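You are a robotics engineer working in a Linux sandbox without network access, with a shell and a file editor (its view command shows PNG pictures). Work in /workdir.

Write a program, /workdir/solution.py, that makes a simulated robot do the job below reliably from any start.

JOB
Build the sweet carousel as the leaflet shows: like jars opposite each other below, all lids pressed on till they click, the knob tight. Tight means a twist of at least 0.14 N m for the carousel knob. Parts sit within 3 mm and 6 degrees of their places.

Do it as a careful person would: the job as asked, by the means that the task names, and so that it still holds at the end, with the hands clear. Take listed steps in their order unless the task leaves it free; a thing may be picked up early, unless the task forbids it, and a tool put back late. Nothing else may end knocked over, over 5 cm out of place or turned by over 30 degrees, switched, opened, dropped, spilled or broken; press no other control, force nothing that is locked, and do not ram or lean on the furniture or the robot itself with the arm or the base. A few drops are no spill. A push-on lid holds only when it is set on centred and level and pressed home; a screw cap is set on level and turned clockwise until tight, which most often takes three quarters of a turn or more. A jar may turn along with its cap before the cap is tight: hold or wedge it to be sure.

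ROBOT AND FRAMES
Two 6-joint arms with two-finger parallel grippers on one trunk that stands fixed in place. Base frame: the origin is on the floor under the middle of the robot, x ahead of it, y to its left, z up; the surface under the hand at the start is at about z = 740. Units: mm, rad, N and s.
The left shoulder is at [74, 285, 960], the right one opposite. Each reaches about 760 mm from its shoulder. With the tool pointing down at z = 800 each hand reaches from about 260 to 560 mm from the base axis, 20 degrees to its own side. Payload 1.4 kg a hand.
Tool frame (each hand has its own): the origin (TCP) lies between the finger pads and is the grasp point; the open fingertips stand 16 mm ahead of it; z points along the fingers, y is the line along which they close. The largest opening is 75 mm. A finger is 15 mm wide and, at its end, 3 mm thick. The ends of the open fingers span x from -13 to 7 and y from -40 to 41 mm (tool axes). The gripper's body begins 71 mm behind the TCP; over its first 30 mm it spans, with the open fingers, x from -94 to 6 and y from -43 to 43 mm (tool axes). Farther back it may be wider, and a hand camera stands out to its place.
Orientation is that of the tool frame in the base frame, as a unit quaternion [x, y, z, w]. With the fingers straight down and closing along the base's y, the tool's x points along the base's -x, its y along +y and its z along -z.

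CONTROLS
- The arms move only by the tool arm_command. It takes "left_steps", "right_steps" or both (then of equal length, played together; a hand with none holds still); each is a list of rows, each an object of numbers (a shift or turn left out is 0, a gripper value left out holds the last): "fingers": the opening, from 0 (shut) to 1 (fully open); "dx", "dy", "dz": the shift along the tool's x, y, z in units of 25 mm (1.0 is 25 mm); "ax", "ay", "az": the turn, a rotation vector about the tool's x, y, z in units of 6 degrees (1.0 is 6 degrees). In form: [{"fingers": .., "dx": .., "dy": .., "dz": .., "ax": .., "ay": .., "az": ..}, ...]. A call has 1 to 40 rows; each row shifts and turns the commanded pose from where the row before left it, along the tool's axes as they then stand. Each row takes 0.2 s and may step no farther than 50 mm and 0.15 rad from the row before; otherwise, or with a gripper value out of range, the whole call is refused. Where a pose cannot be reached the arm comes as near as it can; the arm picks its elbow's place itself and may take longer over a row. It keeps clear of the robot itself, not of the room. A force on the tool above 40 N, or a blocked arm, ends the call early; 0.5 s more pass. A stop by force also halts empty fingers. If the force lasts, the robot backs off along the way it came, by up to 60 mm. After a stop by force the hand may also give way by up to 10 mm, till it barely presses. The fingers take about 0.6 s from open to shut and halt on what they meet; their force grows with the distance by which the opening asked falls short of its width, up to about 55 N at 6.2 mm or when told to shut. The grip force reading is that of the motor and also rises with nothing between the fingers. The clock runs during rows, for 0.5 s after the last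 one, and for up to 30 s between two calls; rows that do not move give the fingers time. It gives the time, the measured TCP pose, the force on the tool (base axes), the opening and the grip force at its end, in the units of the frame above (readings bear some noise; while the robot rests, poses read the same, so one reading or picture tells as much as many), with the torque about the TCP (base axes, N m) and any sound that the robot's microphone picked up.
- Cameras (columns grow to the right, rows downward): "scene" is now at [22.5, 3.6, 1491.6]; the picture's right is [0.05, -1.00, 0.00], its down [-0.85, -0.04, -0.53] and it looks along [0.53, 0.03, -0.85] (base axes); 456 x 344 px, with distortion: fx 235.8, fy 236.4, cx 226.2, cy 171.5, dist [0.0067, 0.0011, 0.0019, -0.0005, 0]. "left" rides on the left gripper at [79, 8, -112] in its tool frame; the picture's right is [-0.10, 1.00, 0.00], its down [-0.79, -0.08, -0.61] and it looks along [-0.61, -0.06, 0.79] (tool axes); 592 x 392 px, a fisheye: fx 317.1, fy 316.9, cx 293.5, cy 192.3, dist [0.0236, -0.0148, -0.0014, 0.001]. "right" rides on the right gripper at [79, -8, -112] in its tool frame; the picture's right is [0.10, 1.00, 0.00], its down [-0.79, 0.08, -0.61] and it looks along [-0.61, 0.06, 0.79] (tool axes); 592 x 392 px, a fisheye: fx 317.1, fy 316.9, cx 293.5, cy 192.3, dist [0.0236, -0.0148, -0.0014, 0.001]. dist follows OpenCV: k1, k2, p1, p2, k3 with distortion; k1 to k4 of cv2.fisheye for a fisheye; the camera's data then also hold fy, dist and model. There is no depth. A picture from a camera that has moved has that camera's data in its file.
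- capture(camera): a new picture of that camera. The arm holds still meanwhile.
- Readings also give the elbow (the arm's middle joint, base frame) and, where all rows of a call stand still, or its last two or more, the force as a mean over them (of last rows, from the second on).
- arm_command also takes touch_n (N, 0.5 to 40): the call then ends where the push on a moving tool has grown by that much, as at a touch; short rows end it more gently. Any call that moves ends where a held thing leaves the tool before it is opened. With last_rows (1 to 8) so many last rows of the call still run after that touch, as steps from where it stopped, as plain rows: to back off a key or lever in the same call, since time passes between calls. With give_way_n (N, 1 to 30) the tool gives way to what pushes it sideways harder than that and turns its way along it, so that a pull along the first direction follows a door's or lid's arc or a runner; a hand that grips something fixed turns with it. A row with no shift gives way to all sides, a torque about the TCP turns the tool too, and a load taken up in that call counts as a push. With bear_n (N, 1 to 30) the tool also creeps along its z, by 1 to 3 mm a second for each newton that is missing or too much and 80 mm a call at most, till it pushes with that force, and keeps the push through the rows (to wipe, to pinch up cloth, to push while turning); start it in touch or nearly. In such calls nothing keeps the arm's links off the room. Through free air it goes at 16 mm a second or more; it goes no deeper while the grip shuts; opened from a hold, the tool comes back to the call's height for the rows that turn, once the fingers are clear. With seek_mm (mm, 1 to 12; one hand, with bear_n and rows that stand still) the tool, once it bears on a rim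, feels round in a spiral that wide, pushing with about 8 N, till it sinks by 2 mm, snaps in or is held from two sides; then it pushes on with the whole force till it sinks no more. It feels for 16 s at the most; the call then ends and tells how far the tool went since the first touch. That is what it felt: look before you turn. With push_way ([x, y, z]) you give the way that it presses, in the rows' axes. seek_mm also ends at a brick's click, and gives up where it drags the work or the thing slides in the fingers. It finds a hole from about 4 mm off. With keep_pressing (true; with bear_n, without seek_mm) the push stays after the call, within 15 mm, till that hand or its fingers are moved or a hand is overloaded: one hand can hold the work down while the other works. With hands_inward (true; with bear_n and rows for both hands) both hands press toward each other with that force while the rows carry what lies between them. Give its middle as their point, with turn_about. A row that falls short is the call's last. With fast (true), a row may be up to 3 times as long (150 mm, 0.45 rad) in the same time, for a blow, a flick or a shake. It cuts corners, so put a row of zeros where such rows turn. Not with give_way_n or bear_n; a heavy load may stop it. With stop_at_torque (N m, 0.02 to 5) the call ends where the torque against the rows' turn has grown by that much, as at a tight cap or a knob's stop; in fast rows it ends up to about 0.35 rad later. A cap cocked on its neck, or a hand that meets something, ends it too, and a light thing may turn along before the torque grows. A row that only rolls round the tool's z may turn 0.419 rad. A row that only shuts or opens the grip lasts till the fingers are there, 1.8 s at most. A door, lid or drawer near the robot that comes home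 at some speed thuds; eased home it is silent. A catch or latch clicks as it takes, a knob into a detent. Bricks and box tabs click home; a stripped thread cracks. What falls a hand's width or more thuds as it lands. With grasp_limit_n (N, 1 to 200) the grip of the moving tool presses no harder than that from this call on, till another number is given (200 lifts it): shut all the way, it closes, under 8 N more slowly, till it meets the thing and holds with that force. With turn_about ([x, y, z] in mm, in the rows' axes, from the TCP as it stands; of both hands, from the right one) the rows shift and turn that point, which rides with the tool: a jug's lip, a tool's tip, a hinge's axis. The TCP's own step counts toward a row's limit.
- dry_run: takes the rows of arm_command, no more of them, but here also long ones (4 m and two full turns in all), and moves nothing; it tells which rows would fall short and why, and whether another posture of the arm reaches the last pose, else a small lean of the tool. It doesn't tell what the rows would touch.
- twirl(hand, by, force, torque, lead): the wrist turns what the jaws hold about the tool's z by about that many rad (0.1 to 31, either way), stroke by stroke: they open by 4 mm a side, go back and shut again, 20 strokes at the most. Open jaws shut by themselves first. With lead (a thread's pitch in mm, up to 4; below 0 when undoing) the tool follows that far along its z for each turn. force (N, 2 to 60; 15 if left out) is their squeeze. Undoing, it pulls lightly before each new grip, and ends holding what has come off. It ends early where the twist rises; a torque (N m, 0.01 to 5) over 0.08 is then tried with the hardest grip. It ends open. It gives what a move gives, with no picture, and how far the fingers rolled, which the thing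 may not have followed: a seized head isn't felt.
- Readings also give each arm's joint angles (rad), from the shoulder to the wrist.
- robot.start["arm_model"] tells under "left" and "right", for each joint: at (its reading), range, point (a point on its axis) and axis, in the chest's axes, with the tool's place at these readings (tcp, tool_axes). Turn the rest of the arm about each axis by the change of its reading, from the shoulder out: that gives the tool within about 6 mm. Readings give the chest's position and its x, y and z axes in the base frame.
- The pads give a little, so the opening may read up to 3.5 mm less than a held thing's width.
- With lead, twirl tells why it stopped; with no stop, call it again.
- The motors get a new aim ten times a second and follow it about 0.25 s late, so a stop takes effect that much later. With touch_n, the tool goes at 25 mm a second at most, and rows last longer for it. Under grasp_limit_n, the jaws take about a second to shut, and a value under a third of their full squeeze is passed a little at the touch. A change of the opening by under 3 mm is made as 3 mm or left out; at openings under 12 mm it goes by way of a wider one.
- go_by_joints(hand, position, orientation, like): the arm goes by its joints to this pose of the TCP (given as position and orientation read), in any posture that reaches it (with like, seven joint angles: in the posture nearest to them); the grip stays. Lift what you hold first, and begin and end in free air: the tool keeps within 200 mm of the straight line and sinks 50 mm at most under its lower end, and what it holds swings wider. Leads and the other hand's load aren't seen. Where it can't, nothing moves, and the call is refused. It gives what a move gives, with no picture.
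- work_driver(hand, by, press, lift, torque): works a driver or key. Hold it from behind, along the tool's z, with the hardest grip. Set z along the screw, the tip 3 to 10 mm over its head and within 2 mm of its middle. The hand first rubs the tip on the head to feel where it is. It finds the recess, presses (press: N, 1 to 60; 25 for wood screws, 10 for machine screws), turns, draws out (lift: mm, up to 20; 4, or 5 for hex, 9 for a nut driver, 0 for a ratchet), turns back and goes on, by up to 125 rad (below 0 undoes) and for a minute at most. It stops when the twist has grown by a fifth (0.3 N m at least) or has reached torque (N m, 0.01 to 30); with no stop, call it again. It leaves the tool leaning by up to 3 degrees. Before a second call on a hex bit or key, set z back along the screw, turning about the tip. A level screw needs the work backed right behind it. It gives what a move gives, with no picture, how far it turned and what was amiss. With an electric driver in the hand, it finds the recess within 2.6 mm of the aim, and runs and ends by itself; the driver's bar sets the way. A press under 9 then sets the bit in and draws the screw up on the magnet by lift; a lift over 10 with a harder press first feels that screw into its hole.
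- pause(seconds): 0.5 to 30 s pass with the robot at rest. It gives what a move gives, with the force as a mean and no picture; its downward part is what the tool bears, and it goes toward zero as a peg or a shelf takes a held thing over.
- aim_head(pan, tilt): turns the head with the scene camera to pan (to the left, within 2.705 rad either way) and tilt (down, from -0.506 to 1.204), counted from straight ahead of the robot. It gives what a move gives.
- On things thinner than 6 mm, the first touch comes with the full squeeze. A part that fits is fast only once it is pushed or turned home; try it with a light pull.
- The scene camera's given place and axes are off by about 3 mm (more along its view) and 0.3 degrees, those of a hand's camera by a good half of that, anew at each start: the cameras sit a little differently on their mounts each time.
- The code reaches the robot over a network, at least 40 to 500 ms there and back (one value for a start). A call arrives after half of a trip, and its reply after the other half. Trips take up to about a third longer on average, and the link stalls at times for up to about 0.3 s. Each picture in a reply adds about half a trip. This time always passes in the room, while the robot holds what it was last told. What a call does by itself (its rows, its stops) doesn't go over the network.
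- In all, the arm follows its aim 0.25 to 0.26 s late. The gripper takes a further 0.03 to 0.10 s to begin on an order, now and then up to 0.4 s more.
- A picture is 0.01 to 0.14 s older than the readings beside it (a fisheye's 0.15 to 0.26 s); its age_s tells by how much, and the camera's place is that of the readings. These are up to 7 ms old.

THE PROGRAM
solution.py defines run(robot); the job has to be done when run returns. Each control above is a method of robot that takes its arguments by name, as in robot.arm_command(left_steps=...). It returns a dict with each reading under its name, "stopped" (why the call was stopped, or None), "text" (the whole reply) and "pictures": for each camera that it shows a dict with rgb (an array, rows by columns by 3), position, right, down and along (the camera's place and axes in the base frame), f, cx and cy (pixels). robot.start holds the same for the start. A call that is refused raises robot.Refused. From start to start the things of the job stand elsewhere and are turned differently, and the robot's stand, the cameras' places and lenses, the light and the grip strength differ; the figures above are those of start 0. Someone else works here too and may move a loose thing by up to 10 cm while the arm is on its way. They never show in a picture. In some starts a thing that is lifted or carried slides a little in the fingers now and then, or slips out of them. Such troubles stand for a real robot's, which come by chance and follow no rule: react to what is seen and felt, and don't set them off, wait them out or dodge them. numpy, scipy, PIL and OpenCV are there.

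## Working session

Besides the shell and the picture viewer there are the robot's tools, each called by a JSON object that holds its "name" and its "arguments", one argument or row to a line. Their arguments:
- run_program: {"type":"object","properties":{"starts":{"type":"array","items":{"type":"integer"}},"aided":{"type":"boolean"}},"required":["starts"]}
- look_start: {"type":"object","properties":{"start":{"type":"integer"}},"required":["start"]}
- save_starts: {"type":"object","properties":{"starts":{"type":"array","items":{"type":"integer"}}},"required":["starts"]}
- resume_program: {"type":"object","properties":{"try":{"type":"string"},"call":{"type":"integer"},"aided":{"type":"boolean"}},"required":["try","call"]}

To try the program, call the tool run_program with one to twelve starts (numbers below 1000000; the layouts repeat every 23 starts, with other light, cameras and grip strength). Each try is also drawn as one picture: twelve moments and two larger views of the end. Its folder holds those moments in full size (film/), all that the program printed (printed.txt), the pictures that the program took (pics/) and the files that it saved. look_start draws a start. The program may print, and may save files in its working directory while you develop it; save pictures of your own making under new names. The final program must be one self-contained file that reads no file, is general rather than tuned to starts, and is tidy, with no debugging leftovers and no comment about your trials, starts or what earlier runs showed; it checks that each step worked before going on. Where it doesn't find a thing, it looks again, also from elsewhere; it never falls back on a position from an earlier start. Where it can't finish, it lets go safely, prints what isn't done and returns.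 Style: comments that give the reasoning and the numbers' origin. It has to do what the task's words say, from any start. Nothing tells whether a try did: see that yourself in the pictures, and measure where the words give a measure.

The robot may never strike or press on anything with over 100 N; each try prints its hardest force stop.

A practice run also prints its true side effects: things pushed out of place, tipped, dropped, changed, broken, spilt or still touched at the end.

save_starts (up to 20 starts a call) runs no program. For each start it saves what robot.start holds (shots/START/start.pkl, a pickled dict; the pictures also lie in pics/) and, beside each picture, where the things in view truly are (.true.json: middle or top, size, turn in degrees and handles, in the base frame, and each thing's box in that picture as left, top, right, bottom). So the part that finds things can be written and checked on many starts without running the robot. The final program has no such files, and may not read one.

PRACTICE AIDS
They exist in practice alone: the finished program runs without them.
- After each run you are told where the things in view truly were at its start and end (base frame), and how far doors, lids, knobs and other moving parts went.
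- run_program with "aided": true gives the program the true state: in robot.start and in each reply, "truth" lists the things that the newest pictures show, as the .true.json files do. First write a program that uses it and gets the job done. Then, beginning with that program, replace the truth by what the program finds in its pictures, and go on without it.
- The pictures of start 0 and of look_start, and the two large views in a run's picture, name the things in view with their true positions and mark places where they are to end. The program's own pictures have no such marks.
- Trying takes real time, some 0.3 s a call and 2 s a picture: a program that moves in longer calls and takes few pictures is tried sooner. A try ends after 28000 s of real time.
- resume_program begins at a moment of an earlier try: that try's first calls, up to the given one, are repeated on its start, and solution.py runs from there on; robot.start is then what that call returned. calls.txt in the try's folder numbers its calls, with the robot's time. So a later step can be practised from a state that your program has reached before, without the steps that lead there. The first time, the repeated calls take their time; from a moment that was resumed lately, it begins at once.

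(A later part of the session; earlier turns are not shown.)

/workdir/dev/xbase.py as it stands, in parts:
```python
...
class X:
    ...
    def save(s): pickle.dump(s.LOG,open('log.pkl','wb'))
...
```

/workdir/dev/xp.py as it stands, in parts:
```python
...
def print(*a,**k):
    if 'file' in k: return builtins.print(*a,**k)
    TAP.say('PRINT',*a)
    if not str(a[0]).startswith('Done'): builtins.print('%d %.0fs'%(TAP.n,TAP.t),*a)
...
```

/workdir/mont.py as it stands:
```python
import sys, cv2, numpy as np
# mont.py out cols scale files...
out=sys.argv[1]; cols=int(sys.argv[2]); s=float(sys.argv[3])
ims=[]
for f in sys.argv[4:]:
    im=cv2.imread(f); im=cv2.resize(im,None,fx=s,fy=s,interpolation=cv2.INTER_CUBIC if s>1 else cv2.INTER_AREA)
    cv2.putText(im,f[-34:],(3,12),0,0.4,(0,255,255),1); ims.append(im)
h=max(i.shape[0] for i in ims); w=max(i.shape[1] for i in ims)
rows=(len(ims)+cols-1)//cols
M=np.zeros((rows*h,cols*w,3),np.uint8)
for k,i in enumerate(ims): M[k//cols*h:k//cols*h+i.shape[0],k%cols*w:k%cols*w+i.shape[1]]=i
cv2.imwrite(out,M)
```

```bash
cd /workdir && cmp solution.py dev/safe_058.py && wc -l src/* && ls runs/060_start1017/pics/*.png | xargs -n1 basename | tr '\n' ' '
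```

```text
   170 src/a_base.py
   306 src/b_parts.py
   313 src/c_vision.py
   298 src/d_arm.py
   373 src/e_world.py
   243 src/f_plan.py
   410 src/g_hands.py
   512 src/h_job.py
  2625 total
000_left.png 000_right.png 000_scene.png 004_scene.png 005_scene.png 008_left.png 010_left.png 015_right.png 017_right.png 018_scene.png 023_left.png 025_left.png 028_left.png 031_scene.png 034_left.png 036_left.png 039_left.png 042_left.png 044_left.png 049_right.png 051_right.png 054_right.png 056_right.png 059_right.png 061_right.png 065_scene.png 068_scene.png 072_left.png 074_left.png 080_left.png 081_scene.png 083_left.png 084_scene.png 092_left.png 094_left.png 097_left.png 103_left.png 104_scene.png 106_left.png 107_scene.png 121_left.png 122_scene.png 124_scene.png 126_left.png 128_left.png 131_left.png 133_left.png 135_left.png 139_right.png 141_right.png 144_right.png 146_right.png 148_right.png 152_scene.png 155_scene.png 157_scene.png 158_scene.png 160_left.png 162_left.png 164_left.png 167_left.png 169_left.png 173_right.png 175_right.png 177_right.png 179_right.png 182_right.png 184_right.png 186_right.png 189_scene.png 192_scene.png 194_scene.png 195_scene.png 197_left.png 199_left.png 201_left.png 203_left.png 206_left.png 209_right.png 211_right.png 214_right.png 216_right.png 218_right.png 221_scene.png 224_scene.png 226_scene.png 228_left.png 231_right.png 234_right.png 236_right.png 238_right.png 240_right.png 242_scene.png 244_right.png 247_left.png 249_left.png 252_left.png 254_left.png 256_left.png 259_right.png 262_right.png 264_right.png 266_right.png 268_right.png 271_scene.png 274_scene.png 276_scene.png 277_scene.png 279_left.png 281_left.png 283_left.png 285_left.png 287_left.png 291_right.png 293_right.png 295_right.png 297_right.png 299_right.png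 302_scene.png 305_scene.png 307_scene.png 308_scene.png 310_left.png 312_left.png 314_left.png 316_left.png 318_left.png 322_right.png 324_right.png 326_right.png 328_right.png 330_right.png 333_scene.png 336_scene.png 
```

View /workdir/runs/060_start1017/film.png

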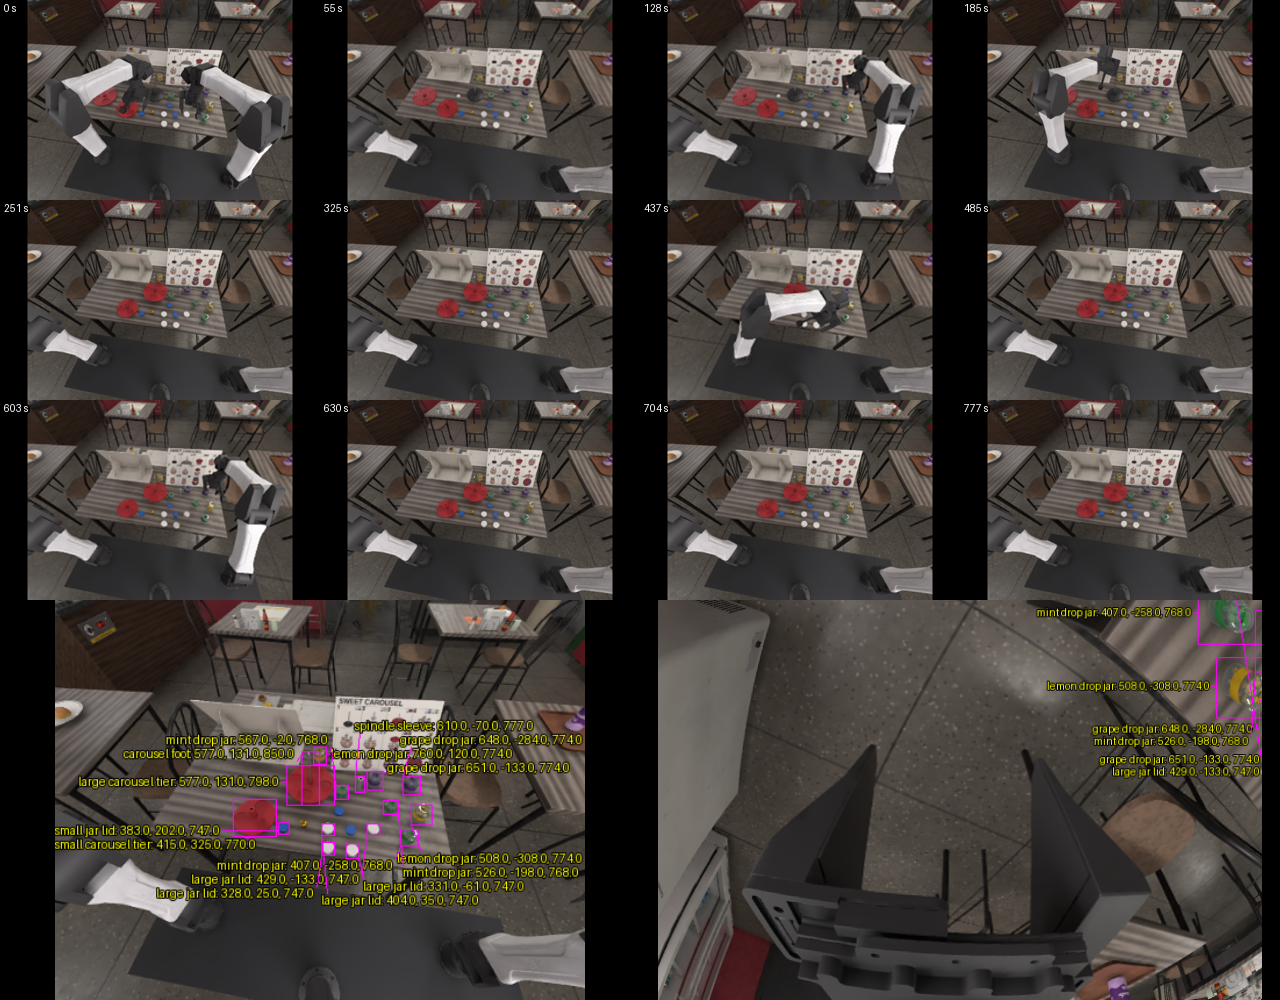

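```bash
cd /workdir && cat src/c_vision.py
```

```text
# ---------------------------------------------------------------- pictures

# No single picture of a part is trusted beyond the accuracy of the part's model.
MODEL_ACCURACY = play(.15, .15, .3, .2)


def camera_frame(picture):
    u, _, v = np.linalg.svd(np.array([picture["right"], picture["down"], picture["along"]], float).T)
    return frame(picture["position"], u @ v)


class Shot:
    """One picture with its lens. blocked marks the pixels that the camera's own gripper covers."""

    def __init__(self, picture, camera):
        self.camera = camera
        self.image = np.asarray(picture["rgb"], np.float32)
        self.focal = np.array([picture["f"], picture.get("fy", picture["f"])])
        self.centre = np.array([picture["cx"], picture["cy"]])
        self.lens = np.r_[picture.get("dist", ()), np.zeros(5)]
        self.fisheye = picture.get("model") == "fisheye"
        self.size = np.array(self.image.shape[1::-1])
        self.blocked = np.zeros(self.image.shape[:2], np.uint8)
        self.blown_out = cv2.erode(np.uint8(self.image.min(2) > 247), np.ones((3, 3), np.uint8)) > 0
        self.accuracy = MODEL_ACCURACY
        smooth = cv2.GaussianBlur(self.image, (0, 0), 1.3 if self.fisheye else .8)
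        self.slopes = [cv2.Sobel(smooth, cv2.CV_32F, 1 - i, i) / 8 for i in (0, 1)]
        # A median over about three times a jar's width takes the small parts out of the picture.
        self.backdrop = np.float32(cv2.medianBlur(np.uint8(self.image), 121 if self.fisheye else 41))

    def pixels(self, X):
        """Pixels of points given in the camera's frame (OpenCV's two lens models)."""
        k = self.lens
        if self.fisheye:
            r = np.hypot(X[..., 0], X[..., 1]) + 1e-9
            t = np.arctan2(r, X[..., 2])
            flat = X[..., :2] * (t * np.polyval([k[3], k[2], k[1], k[0], 1], t * t) / r)[..., None]
        else:
            x, y = (X[..., i] / np.maximum(X[..., 2], 1e-3) for i in (0, 1))
            r2 = x * x + y * y
            grow = np.polyval([k[4], k[1], k[0], 1], r2)
            flat = np.stack([x * grow + 2 * k[2] * x * y + k[3] * (r2 + 2 * x * x),
                             y * grow + 2 * k[3] * x * y + k[2] * (r2 + 2 * y * y)], -1)
        return flat * self.focal + self.centre

    def project(self, points):
        return self.pixels(apply(invert(self.camera.pose()), points))

    def overlooks(self, places):
        """Whether it looks down on these places by over 20 degrees. A flatter view confuses height with distance."""
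        eye = self.camera.place()
        return eye[2] - TABLE > np.tan(20 * DEG) * apart(places, eye)

    def shows(self, uv, fingers_too=True):
        inside = ((uv > 3) & (uv < self.size - 4)).all(-1)
        u, v = np.moveaxis(np.clip(uv, 0, self.size - 1).astype(int), -1, 0)
        return inside & (self.blocked[v, u] < (1 if fingers_too else 2))

    @staticmethod
    def sample(image, uv):
        flat = np.pad(uv.reshape(-1, 2), ((0, -(uv.size // 2) % 256), (0, 0))).astype(np.float32).reshape(-1, 256, 2)
        values = cv2.remap(image, flat, None, cv2.INTER_CUBIC, borderMode=cv2.BORDER_REPLICATE)
        return values.reshape(-1, 3)[:uv.size // 2].reshape(*uv.shape[:-1], 3)

    def trace(self, T, line):
        """For an outline at pose T: its pixels, their outward normals, the length of edge (px) that each stands for,
        and how each pixel moves (2x6) with the part's six errors."""
        to_camera = invert(self.camera.pose()) @ T
        X = apply(to_camera, line.points)
        uv = self.pixels(X)
        rate = np.stack([self.pixels(X + .1 * axis) - uv for axis in to_camera[:3, :3].T], -1) / .1
        tangent, outward = (np.einsum("nij,nj->ni", rate, v) for v in (line.along, line.outward))
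        normal = unit(tangent[:, ::-1] * [1, -1])
        normal *= np.sign((normal * outward).sum(1))[:, None]
        rate = np.concatenate([rate, np.cross(line.points[:, None], rate)], -1)
        return np.where(X[:, 2:] > 20, uv, -99), normal, np.linalg.norm(tangent, axis=1) * line.length, rate

    def light(self, places):
        """How much of the usual light is on the table at these places: its grey is about 100, or 45 in deep shadow."""
        return np.clip(self.sample(self.backdrop, self.project(places)).mean(-1) / 100, .45, 1)

    def edge_strength(self, uv, normal, mix):
        """From -1 to 1: how well the picture's slope at each pixel suits an edge with this normal."""
        across = -sum(self.sample(self.slopes[i], uv) * normal[..., i:i + 1] for i in (0, 1))
        # Slopes of 10 grey levels a pixel are clear edges; an edge of unknown sign counts for less.
        return np.where(mix.any(-1), np.tanh((across * mix).sum(-1) / 10), np.tanh(abs(across).mean(-1) / 10) - .3)

    def edge_offsets(self, uv, normal, mix, reach):
        """How far along its normal each edge point truly lies (px, to a tenth or so), and the contrast there."""
        steps = np.arange(-reach - 1, reach + 1.01, .5)
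        across = uv[:, None] + steps[:, None] * normal[:, None]
        tangent = (normal[:, ::-1] * [1, -1])[:, None]
        profile = sum(self.sample(self.image, across + k * tangent) for k in (-1, 0, 1)) / 3
        fall = profile[:, :-4] + profile[:, 1:-3] - profile[:, 3:-1] - profile[:, 4:]
        fall = np.where(mix.any(1)[:, None], (fall * mix[:, None]).sum(2), abs(fall).mean(2))
        steps = steps[2:-2]
        peak = (fall[:, 1:-1] >= fall[:, :-2]) & (fall[:, 1:-1] > fall[:, 2:])
        i = 1 + np.argmax(np.where(peak, fall[:, 1:-1], -1) * np.exp(-(steps[1:-1] / reach) ** 2), 1)
        rows = np.arange(len(i))
        a, b, c = (fall[rows, i + k] for k in (-1, 0, 1))
        return steps[i] + np.clip(.25 * (a - c) / np.minimum(a - 2 * b + c, -1e-3), -.5, .5), b * peak[rows, i - 1]

    def mimicry(self, kind, T):
        """What to take off the share of an outline that was found. Any straight edge can mimic a plain tube, but
        runs on past its ends. The head's camera is too coarse to tell that from the table's grain."""
        line = kind.beyond and self.fisheye and outline(kind.beyond, apply(invert(T), self.camera.place()))
        if not line or not len(line.points):
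            return 0
        offset, contrast = self.edge_offsets(*self.trace(T, line)[:2], line.mix, 2)
        return np.mean((abs(offset) < 1.5) & (contrast > 10)) / 2


def hidden(eye, points, parts, balls):
    """Which points are hidden from the eye by these parts, these balls (x, y, z, radius) or the robot's plate."""
    distance = np.linalg.norm(points - eye, axis=1)[:, None]
    ways = (points - eye) / distance
    along = ways @ (balls[:, :3] - eye).T
    miss = ((balls[:, :3] - eye) ** 2).sum(1) - along ** 2
    covered = ((miss < balls[:, 3] ** 2) & (along > 0) & (along < distance)).any(1)
    crossing = eye + ways * (PLATE[2] - eye[2]) / (ways[:, 2:] + 1e-9)
    on_plate = (crossing[:, 0] < PLATE[0] + 6) & (abs(crossing[:, 1]) < PLATE[1] + 6)
    covered |= on_plate & (eye[2] > PLATE[2]) & (points[:, 2] < PLATE[2])
    for part, T, margin in parts:
        e, d = (eye - T[:3, 3]) @ T[:3, :3], ways @ T[:3, :3] + 1e-9
        radius, bottom, top = (np.array(part.kind.solids) + [margin, -margin, margin]).T
        a, b = (d[:, :2] ** 2).sum(1)[:, None], (d[:, :2] @ e[:2])[:, None]
        root = b * b - a * (e[:2] @ e[:2] - radius ** 2)
        half = np.sqrt(np.maximum(root, 0))
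        caps = np.sort([(bottom - e[2]) / d[:, 2:], (top - e[2]) / d[:, 2:]], 0)
        enter, leave = np.maximum((-b - half) / a, caps[0]), np.minimum((half - b) / a, caps[1])
        covered |= ((root > 0) & (enter < leave) & (leave > 0) & (enter < distance - 3)).any(1)
    return covered


# step: the part's six errors; share: the part of the visible outline that was found; length: of that outline (px).
Sighting = namedtuple("Sighting", "step information pull share length surprise")


def fit_outline(shot, T, line, cov, held=False):
    """Fits an outline, believed at pose T with covariance cov, to the picture. None if too little of it shows."""

    def solve(information, pull):
        return cov @ np.linalg.solve(np.eye(6) + information @ cov, pull)

    uv, normal, length, rate = shot.trace(T, line)
    shows = shot.shows(uv, not held)
    if shows.sum() < 10 or length[shows].sum() < 16:
        return None

    # First the outline is tried on a grid of poses, up to three standard deviations along each way in which its
    # errors move it across itself. The grid is 1.5 px fine, or coarser if that would take over 4000 poses.
    some = np.flatnonzero(shows)[::1 + shows.sum() // 70]
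    variances, ways = np.linalg.eigh(cov)
    root = ways * np.sqrt(np.maximum(variances, 0))
    _, sizes, modes = np.linalg.svd(np.einsum("ni,nij->nj", normal[some], rate[some]) @ root / np.sqrt(len(some)))
    grids = (np.floor(3 * sizes / fine) for fine in 1.5 * 1.2 ** np.arange(60))
    counts = next(n for n in grids if (2 * n + 1).prod() < 4000)
    tries = np.stack(np.meshgrid(*(np.arange(-n, n + 1) * 3 / (n + .5) for n in counts)), -1).reshape(-1, 6)
    odds = (tries ** 2).sum(1)
    steps = tries[odds < 13] @ modes @ root.T
    tried = uv[some] + np.einsum("nij,hj->hni", rate[some], steps)
    score = (shot.edge_strength(tried, normal[some], line.mix[some]) * shot.shows(tried, not held)).mean(1)
    step = steps[np.argmax(score - .012 * odds[odds < 13])]

    # Then each edge point looks for its edge, in ever narrower strips, and the pose follows by least squares.
    for reach in (6, 4, 3, 2, 2) if shot.fisheye else (3, 2, 2):
        uv, normal, length, rate = shot.trace(T @ nudge(step), line)
        shows = shot.shows(uv, not held)
        if shows.sum() < 10:
            return None
        offset, contrast = shot.edge_offsets(uv[shows], normal[shows], line.mix[shows], reach)
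        rows = np.einsum("ni,nij->nj", normal[shows], rate[shows])
        signed = line.mix[shows].any(1)
        # Points scatter by about 0.4 px, and those nearer than 3 px to each other share their noise.
        weight = (np.clip(contrast / 30, 0, 1) ** 2 * np.minimum(length[shows] / 3, 1) * np.where(signed, 1, .4)
                  / (1 + (offset / (reach / 3)) ** 2) ** 2 / .4 ** 2)
        # Blur and sharpening make a whole outline look up to 0.2 px too wide or narrow; that is averaged out.
        weights = np.diag(weight) - np.outer(weight, weight) / (weight.sum() + 1 / .2 ** 2)
        information, pull = rows.T @ weights @ rows, rows.T @ weights @ (offset + rows @ step)
        damping = np.linalg.inv(np.eye(6) + information * shot.accuracy ** 2)
        information, pull = damping @ information, damping @ pull
        step = solve(information, pull)
    # Edges of unknown sign tell less. So does a pale edge that is missing where all is blown out to white.
    u, v = uv[shows].round().astype(int).T
    excused = shot.blown_out[v, u] & (line.mix[shows] >= 0).all(1)
    counted = length[shows] * np.where(signed, 1, .3) * np.where(excused, .3, 1)
    found = (abs(offset) < 1) & (contrast > 10)
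    surprise = step @ (pull - information @ step)
    return Sighting(step, information, pull, counted[found].sum() / counted.sum(), counted.sum(), surprise)


def tinted(colours, tint, light=1):
    """Which of these colours (relative to the table top's) suit a kind's tint, in this much of the usual light."""
    hue, saturation, value = cv2.cvtColor(np.float32(np.maximum(colours, 0))[None], cv2.COLOR_RGB2HSV)[0].T
    first, last, least, darkest, brightest = tint
    # Kinds without a colour of their own must be nearly grey.
    right = ((hue - first) % 360 <= last - first) & (saturation > least) if least else saturation < .33
    return right & (value > darkest * light) & (value < brightest)


def candidates(shot, kind, places, table_colour, toppled):
    """Poses at these places on the table in which the picture shows a kind's colour and outline, with their scores."""
    eye = shot.camera.place()
    out, up = (0, 1.8 * kind.grip[0]) if toppled else kind.patch
    uv = shot.project(places + out * ray(bearing(eye - places)) + up * UP)
    suits = tinted(shot.sample(shot.image, uv) / table_colour, kind.tint, shot.light(places))
    places = places[shot.shows(uv) & suits]
    if not len(places):
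        return []
    # The parts are round, so one outline, turned toward the camera, does for all places. One that has fallen over
    # needs an outline for each way in which it may point.
    stances = [frame(R=turn(2, angle * DEG)) @ tipped(kind, kind.toppled[0] * DEG)
               for angle in range(0, 360, 15)] if toppled else [np.eye(4)]
    turns = Rotation.from_rotvec(np.outer(bearing(eye - places), UP)).as_matrix()
    scores, light = np.zeros((len(places), len(stances))), shot.light(places)[:, None, None]
    for i, T in enumerate(stances):
        line = moved(outline(kind.edges, apply(invert(T), [np.median(apart(places, eye)), 0, eye[2] - TABLE])), T)
        some = np.flatnonzero(toppled | (line.edge < 3) & line.mix.any(1))
        some = some[::1 + len(some) // 40]
        if len(some) >= 6:
            uv, ahead, outside = (
                shot.project(places[:, None] + np.einsum("gij,nj->gni", turns, (line.points + by)[some]))
                for by in (0, .2 * line.along, .2 * line.outward))
            normal = unit((ahead - uv)[..., ::-1] * [1, -1])
            normal *= np.sign((normal * (outside - uv)).sum(-1))[..., None]
            scores[:, i] = (shot.edge_strength(uv, normal, line.mix[some] / light) * shot.shows(uv)).mean(1)
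    best = []
    while len(best) < kind.count + 6 and scores.max() > (.3 if toppled else .22):
        g, i = np.unravel_index(scores.argmax(), scores.shape)
        best.append((scores[g, i], places[g], frame(places[g], turns[g]) @ stances[i]))
        scores[apart(places, places[g]) < 1.5 * kind.radius + 5] = 0
    return best


def prism(side_view, half_width):
    return np.array([(x, y, z) for x, z in side_view for y in (-half_width, half_width)], float)


# Two like easels stand behind the parts, one showing the leaflet and one its back. As measured in pictures: the corners
# at the fold, the board's top and the base's end; and the board and the pair of ribs as bodies.
EASEL = prism([(-110, 0), (39, 262), (79, 0)], 210)
EASEL_BODIES = prism([(-110, 0), (39, 262), (42, 260), (-107, 0)], 210), prism([(-110, 0), (5, 202), (68, 0)], 125)


def easel_marks():
    """For an easel's front and for its back: points on its rim, and points within, each with the way in which a
    picture gets lighter there."""
    fold, top, end = EASEL[::2] * [1, 0, 1]
    left, up = ray(np.pi / 2), unit(top - fold)

    def at(to, share, y):
        return fold + share * (to - fold) + y * left

    def rim(to):
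        return ([(at(to, 1, y), unit(fold - to)) for y in across]
                + [(at(to, share, 210 * side), -side * left) for share in (.3, .5, .7, .9) for side in (1, -1)])

    across = range(-195, 196, 65)
    # The leaflet has three rows of four drawings, each about 50 mm wide, with white paper between them.
    drawings = [(at(top, row, y + 25 * side), side * left)
                for row in (.135, .4, .7) for y in range(-150, 151, 100) for side in (1, -1)]
    # The back is plain card, in deep shade at the fold between the ribs.
    shade = [(at(to, .12, y), unit(to - fold)) for to in (top, end) for y in (-80, 0, 80)]
    return (rim(top) + [(at(top, 0, y), up) for y in across], drawings), (rim(top) + rim(end), shade)


def find_easels(shots, middle):
    """The poses of the two easels near this place. The first picture, the head's, proposes some; all of them decide,
    since from above, in dim light, the card hardly stands out from the table."""
    lights = [np.log(cv2.GaussianBlur(shot.image[..., 1], (0, 0), .7 + .7 * shot.fisheye) + 10) for shot in shots]

    def scores(marks, places, angle, band, views=None):
        """How much lighter the pictures are band mm to one side of the marks than to the other: up to 1 a view."""
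        total, (points, ways) = 0, np.swapaxes(marks, 0, 1) @ turn(2, angle).T
        for shot, light in zip(shots[:views], lights):
            a, b = (np.float32(shot.project(places[:, None] + points + by * ways)) for by in (band, -band))
            rise = cv2.remap(light, a, None, cv2.INTER_LINEAR) - cv2.remap(light, b, None, cv2.INTER_LINEAR)
            total += (np.tanh(rise / .3) * shot.shows(a) * shot.shows(b)).mean(1)
        return total

    def refined(rim, inner, place, angle):
        # The last touch is left to the head's picture, of which it is known best from where it was taken.
        for step, band, views in ((6, 9, None), (3, 6, None), (1.5, 4, 1)):
            near, angles = grid(place, 3.5 * step, step), angle + np.arange(-3, 4) * step / 3 * DEG
            found = np.array([scores(rim, near, angle, band, views) for angle in angles])
            i, k = np.unravel_index(found.argmax(), found.shape)
            place, angle = near[k], angles[i]
        return -sum(scores(rim + inner, place[None], angle, band)[0] for band in (6, 15)), frame(place, turn(2, angle))

    def best(rim, inner, places, angles):
        found, options = np.array([scores(rim + inner, places, angle, 15, 1) for angle in angles]), []
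        for _ in range(10):
            i, k = np.unravel_index(found.argmax(), found.shape)
            options.append(refined(rim, inner, places[k], angles[i]))
            found[max(i - 1, 0):i + 2, apart(places, places[k]) < 25] = -1
        return cheapest(options)[1]

    # The leaflet roughly faces the head. The other easel, which is harder to make out, stands in a row with it.
    (front, back), places = easel_marks(), grid(middle, 700, 15)
    places = places[shots[0].shows(shots[0].project(places))]
    leaflet = best(*front, places, bearing(middle) + np.arange(-45, 46, 5) * DEG)
    behind, beside, _ = abs(apply(invert(leaflet), places)).T
    facing = bearing(leaflet[:3, 0]) + np.pi
    return leaflet, best(*back, places[(behind < 250) & (beside > 420)], facing + np.arange(-25, 26, 5) * DEG)


def grid(middle, radius, step):
    """Places on the table within a circle."""
    steps = np.arange(-radius, radius, step)
    places = np.stack(np.meshgrid(steps + middle[0], steps + middle[1], [TABLE]), -1).reshape(-1, 3)
    return places[apart(places, middle) < radius]
```

```bash
cd /workdir && cat src/e_world.py
```

```text
# ---------------------------------------------------------------- the table, its parts and the cameras

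# Parts that can't be mistaken come first, so that they rule out look-alikes: a lid for a washer, a label for the knob.
SEARCH_ORDER = ("large tier", "small tier", "foot", "blue lid", "grape jar", "lemon jar", "mint jar", "white lid",
                "washer", "knob", "sleeve")


class World:
    def __init__(self, robot):
        self.robot, self.belief = robot, Belief()
        self.arms = {hand: Arm(robot, self.belief, hand) for hand in SIDE}
        self.head = Node(self.belief, None, camera_frame(robot.start["pictures"]["scene"]), np.zeros(6))
        self.scene = Node(self.belief, self.head, np.eye(4), play(3, 5, .3, .3))
        self.parts = []
        self.area = np.zeros((1, 3))        # the sides of the parts' first hull, under which there surely is table
        self.ghosts = []                    # finds (kind, camera, pose) that another view did not bear out
        self.proof = .65                    # the share of a find's outline that a hand's camera must see to bear it out
        self.upset = False                  # whether anything has happened that may have toppled a part
        self.easels = []                    # their poses
        self.easel_planes = []              # for each of their bodies, the planes that bound it
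        eye = self.head.pose()
        # The head starts out turned to the work.
        self.middle = eye[:3, 3] + eye[:3, 2] * (TABLE - eye[2, 3]) / eye[2, 2]

    def named(self, name):
        return [part for part in self.parts if part.name == name]

    def add(self, name, place):
        self.parts.append(Part(self.belief, name, place))
        return self.parts[-1]

    def shoot(self, camera):
        picture = self.robot.capture(camera=camera)["pictures"][camera]
        if camera == "scene":
            self.head.local = camera_frame(picture)
            return Shot(picture, self.scene)
        arm = self.arms[camera]
        # A picture is older than the place that comes with it, so it is of use only if the arm has stopped rocking.
        for _ in range(3):
            if np.linalg.norm(rotvec((invert(arm.read_pose @ arm.mount) @ camera_frame(picture))[:3, :3])) > .3 * DEG:
                arm.read(self.robot.pause(seconds=.5))
                picture = self.robot.capture(camera=camera)["pictures"][camera]
        # The picture's data give the tool's axes to more digits than the readings do.
        tool_axes = (camera_frame(picture) @ invert(arm.mount))[:3, :3]
        arm.set_joints(inverse(camera, frame(arm.read_pose[:3, 3], tool_axes)))
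        shot = Shot(picture, arm.camera)
        finger = np.array([(7, 0, 16), (7, 3, 16), (-9, 0, 16), (7, 23, -55), (7, 23, -70), (7, 0, -70), (-68, 0, -62)])
        shapes = [(1, (finger + [0, arm.opening / 2, 0]) * [1, side, 1]) for side in (1, -1)]
        shapes += [(2, [(7, y, z) for y in (-55, 0, 55) for z in (-60, -130)] + [(-68, y, -60) for y in (-40, 40)])]
        for mark, corners in shapes:
            hull = cv2.convexHull(shot.pixels(apply(invert(arm.camera.local), corners)).astype(np.int32))
            cv2.fillConvexPoly(shot.blocked, hull, mark)
        shot.blocked = cv2.dilate(shot.blocked, np.ones((11, 11), np.uint8))
        return shot

    def loose(self, part):
        """Whether it stands on the table with nothing on it, or only a lid that has clicked."""
        return part.parent is None and not any(other.parent is part and not other.clicked for other in self.parts)

    def on_table(self):
        return [part for part in self.parts if self.loose(part) and not part.lost]

    def seen(self, part):
        return part.sighting is not None and part.sighting.share > 0

    def seen_well(self, part, shot):
        """Against the clutter of the carousel, the head's camera can be sure of nothing smaller than a tier."""
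        return self.seen(part) and (shot.camera is not self.scene or bool(part.kind.pockets))

    def missed(self, part):
        """Whether the newest picture should have shown the part, but did not."""
        return part.sighting is not None and part.sighting.share == 0

    def lose(self, part):
        """The part isn't where it was believed to be; it will be looked for on the table."""
        for other in self.parts:
            if other.parent is part and not other.clicked:
                self.lose(other)
        part.reset(None, frame([*(part.anchor if part.origin else part.place())[:2], TABLE]), play(10))
        self.ghosts += [part.origin] if part.origin else []
        part.lost, part.fitted, part.seat, part.origin = True, False, None, None

    def outside(self, places):
        """About how far these places lie outside the area in which the parts were first found."""
        return (places[:, :2] @ self.area[:, :2].T + self.area[:, 2]).max(1)

    def note_easels(self, shots):
        self.easels = find_easels(shots, self.middle)
        self.easel_planes = [ConvexHull(apply(T, body)).equations for T in self.easels for body in EASEL_BODIES]

    def easel_room(self, blobs):
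        """How far each blob is from the easels. Their place is known only to 6 mm, so an overlap of up to that much
        counts as a tight squeeze, and does not bar a narrow gap."""
        room = np.full(len(blobs), 1e3)
        for planes in self.easel_planes:
            extent = blobs[:, 3:] @ [np.hypot(planes[:, 0], planes[:, 1]), abs(planes[:, 2]), np.ones(len(planes))]
            room = np.minimum(room, (blobs[:, :3] @ planes[:, :3].T + planes[:, 3] - extent).max(1))
        return room + np.interp(room, (-6, 5), (8, 0))

    def behind_easels(self, eye, places):
        """Which of these places are hidden by an easel, so that all that shows there is a drawing on the leaflet."""
        behind = np.zeros(len(places), bool)
        for corners in (apply(T, EASEL) for T in self.easels):
            planes = ConvexHull(np.vstack([corners, eye + 9 * (corners - eye)])).equations
            behind |= ((places + 10 * UP) @ planes[:, :3].T + planes[:, 3]).max(1) < -4
        return behind

    def arms_in(self, shot):
        """Balls for the arms that may hide things in this picture."""
        return np.vstack([np.vstack(arm.balls(arm.pose(), arm.opening)) + [0, 0, 0, 4]
                          for arm in self.arms.values() if arm.camera is not shot.camera])

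    def outlines(self, shot, parts, edges=None):
        """The unhidden outline of each of these parts, or of other edges of theirs."""
        eye = shot.camera.pose()[:3, 3]
        poses = {part: part.pose() for part in self.parts if not part.lost}
        balls, lines = self.arms_in(shot), {}
        for part in parts:
            T = poses[part]
            line = outline(edges or part.kind.edges, apply(invert(T), eye))
            if part.parent:
                # Off the table, a white part may show against the still whiter leaflet.
                line.mix[(line.mix > 0).all(1)] = 0
            elif self.loose(part):
                # In a shadow, fainter edges have to do.
                line.mix[:] /= shot.light(T[:3, 3])
            # Others are grown by a millimetre, as an edge right beside theirs is spoilt; the part itself is shrunk.
            near = [(other, pose, -1.5 if other is part else 1) for other, pose in poses.items()
                    if np.linalg.norm(np.cross(pose[:3, 3] - eye, unit(T[:3, 3] - eye))) < 330]
            clear = ~hidden(eye, apply(T, line.points), near, balls)
            lines[part] = Outline(*(column[clear] for column in line))
        return lines

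    def look(self, camera):
        """Takes a picture and lets every part that shows in it correct the belief."""
        shot = self.shoot(camera)
        tipping = shot.camera.motion()[3:5]
        if np.trace(tipping @ self.belief.cov @ tipping.T) > DEG ** 2:
            # While the camera's own pose is vague, one wrong edge would mislead. A first pass trusts each part little.
            shot.accuracy = 12 * MODEL_ACCURACY
            self.match_all(shot)
            shot.accuracy = MODEL_ACCURACY
        self.match_all(shot)
        for part in self.on_table():
            # A miss counts where at least 30 px of outline should have shown.
            doubted = self.missed(part) and part.sighting.length > 30 and shot.overlooks(part.place())
            part.credit = min(3, part.credit + self.seen(part) - doubted)
            if part.origin and self.seen(part) and camera != "scene":
                proven = part.sighting.share - shot.mimicry(part.kind, part.pose()) > self.proof
                part.origin = None if proven else part.origin
            if doubted and part.credit <= 0:
                self.lose(part)
        for a, b in itertools.combinations(self.on_table(), 2):
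            # Two parts can't be in one spot, so one of them has been matched to the other's edges.
            if not a.lost and not b.lost and apart(a.middle(), b.middle()) < max(a.kind.radius, b.kind.radius):
                self.lose(min(a, b, key=lambda part: (part.credit, self.seen(part) and part.sighting.share)))
        self.search(shot)
        for part in self.parts:
            if part.lies() and len(part.kind.solids) > 1 and self.seen(part) and camera != "scene":
                self.tell_ends(shot, part)
        return shot

    def tell_ends(self, shot, part):
        """A lying part fits nearly as well end for end: of a jar, only the faint glass tells where the neck is."""
        ways = [part.local, end_for_end(part.kind, part.local)]
        for i, sign in enumerate((1, -1)):
            part.local = ways[i]
            doubt = np.diag(first_doubt(part.kind, ways[i]) ** 2)
            seen = fit_outline(shot, ways[i], self.outlines(shot, [part])[part], doubt)
            ways[i] = part.local = ways[i] @ nudge(seen.step) if seen and i else ways[i]
            line = self.outlines(shot, [part], part.kind.glass)[part]
            uv, normal, length, _ = shot.trace(ways[i], line)
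            shows = shot.shows(uv)
            if shows.any():
                part.way_round += sign * length[shows] @ shot.edge_strength(uv[shows], normal[shows], line.mix[shows])
        part.local = ways[0]
        if part.way_round < 0:
            part.reset(None, ways[1], first_doubt(part.kind, ways[1]) / 2)
            part.way_round *= -1

    def match_all(self, shot):
        for part in self.parts:
            part.sighting = None
        to_camera = invert(shot.camera.pose())
        ahead = [part for part in self.parts if not part.lost and apply(to_camera, part.place())[2] > -60]
        # What a tier carries can't be looked for till it is known how the tier is turned.
        for tier in [part for part in ahead if part.spin_unknown()]:
            self.match_anew(shot, tier)
        lines = self.outlines(shot, [part for part in ahead if part.sighting is None
                                     and not any(host.spin_unknown() for host in part.chain())])

        def clearness(part):
            uv, _, length, _ = shot.trace(part.pose(), lines[part])
            return (length * shot.shows(uv) * lines[part].mix.any(1)).sum() / (1 + len(part.kind.pockets))

        # The clearest go first: each match narrows the search for the next.
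        for part in sorted((part for part in lines if len(lines[part].points) >= 10), key=clearness, reverse=True):
            self.match(shot, part, lines[part])

    def doubts(self, part):
        """Ever wider covariances for how a part may have moved unnoticed."""
        if isinstance(part.parent, Arm):
            # A held part can shift and swivel between the pads, but only within their plane.
            modes = adjoint(invert(part.local) @ frame([0, 0, 8]))[:, [0, 2, 4]] * [2.5, 2.5, 4 * DEG]
            return [size * modes @ modes.T for size in (0, 1, 9)]
        # A tier's broad rim also tells whether the whole carousel has shifted.
        movable = self.loose(part) or part.kind.pockets
        return [np.diag(part.table_play(across) ** 2) for across in ((0, 7) if movable else (0,))]

    def match(self, shot, part, line):
        """Fits a part's outline where it is believed to be, and if that suits badly, as if it had been moved."""
        mapping, doubts, best = part.motion_against(shot.camera), self.doubts(part), None
        held = part.parent is shot.camera.parent
        for i, doubt in enumerate(doubts):
            seen = fit_outline(shot, part.pose(), line, mapping @ self.belief.cov @ mapping.T + doubt, held)
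            if seen is None:
                break
            part.sighting = seen._replace(share=0)
            # A part that has moved must match better to be believed. The surprise is a chi-square of few degrees.
            least = max(.8, best[0].share + .25) if best else .62 if i or part.lies() else .45
            if seen.share > least and seen.surprise < (25 if i + 1 == len(doubts) else 14):
                best = seen, doubt
            # A short piece of outline would soon find some other edge to match, except in the camera's own fingers.
            short = seen.length < (150 if part.seat else 50) and not held
            if best and best[0].share > .75 or short:
                break
        if best:
            part.sighting, base = best[0], part.chain()[-1]
            self.belief.cov[base.states, base.states] += best[1]
            self.belief.learn(mapping, part.sighting.information, part.sighting.pull)

    def match_anew(self, shot, part):
        """Matches a part of which it isn't known how it is turned: a tier first by its rim alone."""
        line = self.outlines(shot, [part])[part]
        if part.kind.pockets:
            self.match(shot, part, Outline(*(column[line.edge < 3] for column in line)))
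            if self.missed(part) or not self.find_spin(shot, part):
                return
            line = self.outlines(shot, [part])[part]
        self.match(shot, part, line)

    def find_spin(self, shot, tier):
        """Fits a tier's pockets and what stands in them at turns 12 degrees apart, to half a pocket's spacing either
        way. True if one turn suits clearly better than the others."""
        mapping = tier.motion_against(shot.camera)
        family = [part for part in self.parts if tier in part.chain()]
        half, tries = np.pi / len(tier.kind.pockets), []
        for angle in np.linspace(-half, half, int(half / (6 * DEG)) + 1):
            cov = mapping @ self.belief.cov @ mapping.T
            cov[5], cov[:, 5] = 0, 0
            cov[5, 5] = (2.5 * DEG) ** 2
            with tier.turned(angle):
                pieces = []
                for part, line in self.outlines(shot, family).items():
                    line = moved(line, invert(tier.pose()) @ part.pose())
                    pieces.append([column[(line.edge > 2) | (part is not tier)] for column in line])
                seen = fit_outline(shot, tier.pose(), Outline(*map(np.concatenate, zip(*pieces))), cov)
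            # Short outlines match by chance, so 30 px are counted against each.
            tries.append((seen.share * seen.length / (seen.length + 30), angle + seen.step[5]) if seen else (0, angle))
        share, angle = max(tries)
        clear = share > np.median([share for share, _ in tries]) + .15
        if clear:
            tier.spin_by(angle, 2)
        return clear

    def jostle(self, part, spun=4):
        """After a touch, this part and those that bear it may sit anywhere within their play."""
        *seated, base = part.chain()
        for part in seated:
            part.settle(play(0, spun=spun * bool(part.kind.pockets)))
        self.belief.loosen(base, play(.5))

    def centred(self, part, seat):
        """A held part has gone into its seat, so it stands within a millimetre of the seat's middle."""
        self.belief.loosen(part, play(2))
        self.belief.learn(part.motion_against(seat.host)[:2], np.eye(2), apply(invert(part.pose()), seat.place())[:2])

    def table_colour(self, shot, middle):
        """The median colour of the table top around a place, or as near it as the picture shows. The parts cover too
        little of it to matter."""
        places = grid(middle, 450, 12)
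        places = places[shot.shows(shot.project(places))]
        distances = apart(places, middle)
        uv = shot.project(places[np.argsort(distances)[:max((distances < 180).sum(), 150)]])
        if len(uv) > 30:
            colour = np.median(shot.sample(shot.image, uv), 0)
            # White can be no brighter than 255, and must still stand out from a table in glare.
            return colour * min(1, 140 / colour.max())

    def search(self, shot):
        """Looks in this picture for parts that were never found, or that are not where they were."""
        for name in SEARCH_ORDER:
            strays = [part for part in self.named(name) if self.loose(part) and (part.lost or self.missed(part))]
            unknown = KINDS[name].count - len(self.named(name))
            if not strays and not unknown:
                continue
            # Someone else moves a thing by 100 mm at the most; a lost one may be anywhere among the others.
            anywhere = unknown or any(part.lost for part in strays)
            middle = self.middle if anywhere else np.r_[np.mean([part.place()[:2] for part in strays], 0), TABLE]
            places = grid(middle, 750 if anywhere else 125 + max(apart(part.place(), middle) for part in strays), 3)
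            reach = np.min([apart(places, shoulder(hand)) for hand in SIDE], 0)
            likely = (reach < 800) & (reach > 120) & (self.outside(places) < (999 if unknown else 130))
            likely &= shot.overlooks(places) & ~self.behind_easels(shot.camera.place(), places)
            colour = self.table_colour(shot, middle)
            if colour is None or not likely.any():
                continue
            found = self.discover(shot, KINDS[name], places[likely], colour, strays)
            # What falls over comes to rest within a few hands' widths.
            likely &= np.any([apart(places, part.place()) < 280 for part in strays], 0)
            if self.upset and KINDS[name].toppled and likely.any():
                found += self.discover(shot, KINDS[name], places[likely], colour, strays, toppled=True)
            if self.upset and name in UPTURNED and likely.any():
                found += self.discover(shot, UPTURNED[name], places[likely], colour, strays)
            taken = []
            for _, kind, T in sorted(found, key=lambda entry: -entry[0]):
                place = T[:3, 3]
                if any(apart(place, at) < 45 and abs(T[2, 2] - up) > .5 for at, up in taken) or any(
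                        kind is other and camera is shot.camera and abs(T - pose)[:3, 2:].dot([20, 1]).max() < 15
                        for other, camera, pose in self.ghosts):
                    continue
                nearest = min(strays, key=lambda part: apart(part.place(), place), default=None)
                if nearest and (apart(nearest.place(), place) < 125 or not unknown and nearest.lost):
                    strays.remove(nearest)
                elif unknown:
                    nearest, unknown = self.add(name, place), unknown - 1
                else:
                    continue
                taken.append((place, T[2, 2]))
                nearest.anchor = nearest.anchor if nearest.origin else nearest.place()
                nearest.reset(None, T, 2 * first_doubt(kind, T))
                nearest.kind, nearest.origin = kind, (kind, shot.camera, T)
                nearest.lost, nearest.credit, nearest.way_round = False, 1, 0.0
                self.match_anew(shot, nearest)

    def discover(self, shot, kind, places, colour, strays, toppled=False):
        """Poses in which the picture shows a part of this kind that no known part accounts for: (score, kind, pose)."""
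        eye, balls = shot.camera.place(), self.arms_in(shot)
        known = [(part, part.pose(), 1) for part in self.parts if not part.lost and part not in strays]
        found = []
        for score, place, T in candidates(shot, kind, places, colour, toppled):
            patch = apply(T, [kind.patch[0] * (not toppled), 0, kind.patch[1]])
            if hidden(eye, eye + (1 if toppled else 2) * (patch - eye)[None], known, balls)[0] or any(
                    pose[2, 3] < TABLE + 20 and apart(pose[:3, 3], place) < part.kind.radius + kind.radius - 6
                    for part, pose, _ in known):
                continue
            # A thing on the table has table around it, which a lamp's glare makes up to 2.6 times as bright.
            uv = shot.project(place + (kind.radius + 16 + 20 * toppled) * ray(np.arange(24) * 15 * DEG))
            ring = shot.sample(shot.image, uv) / colour
            around = tinted(ring, (0, 360, 0, .5, 2.6), shot.light(place)).mean()
            plain = tinted(ring, (0, 360, 0, .5, 1.6)).mean()
            line = outline(kind.edges, apply(invert(T), eye))
            line.mix[:] /= shot.light(place)
            used = (toppled | (line.edge < 3)) & ~hidden(eye, apply(T, line.points), known, balls)
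            doubt = first_doubt(kind, T) * [1, 1, 1, 1, 1, 0] + (not toppled) * play(0, .5)
            seen = fit_outline(shot, T, Outline(*(column[used] for column in line)), np.diag(doubt ** 2))
            if not seen or seen.share <= .6 or around <= .4:
                continue
            T = T @ nudge(seen.step * (toppled | (np.arange(6) < 2)))
            share = seen.share - shot.mimicry(kind, T)
            # A lying part has more ways to fit by chance, most of all along an easel's edge.
            chance = toppled * (.1 + .3 * (self.easel_room(np.array([blob(place)]))[0] < 45))
            if share > .5:
                found.append((score + share + (around + plain) / 4 - chance, kind, T))
        return found


def first_doubt(kind, T):
    """How far off a part may be from the pose in which the search has come upon it."""
    if tilt(T) > 45 * DEG:
        return np.array([kind.toppled[1] / 10, 3, 3, 6 * DEG, kind.toppled[1] / 2 * DEG, 0])
    return play(3, spun=20 * bool(kind.pockets))
```

```bash
cd /workdir && python - <<'E'
from PIL import Image
im=Image.open('runs/060_start1017/pics/005_scene.png');print(im.size)
im.crop((100,60,380,250)).resize((1120,760),Image.LANCZOS).save('v/a.png')
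E
python mont.py v/b.png 3 0.7 runs/060_start1017/pics/0{08_left,10_left,15_right,17_right,23_left,25_left,28_left,34_left,36_left}.png
```

```text
(456, 344)
```

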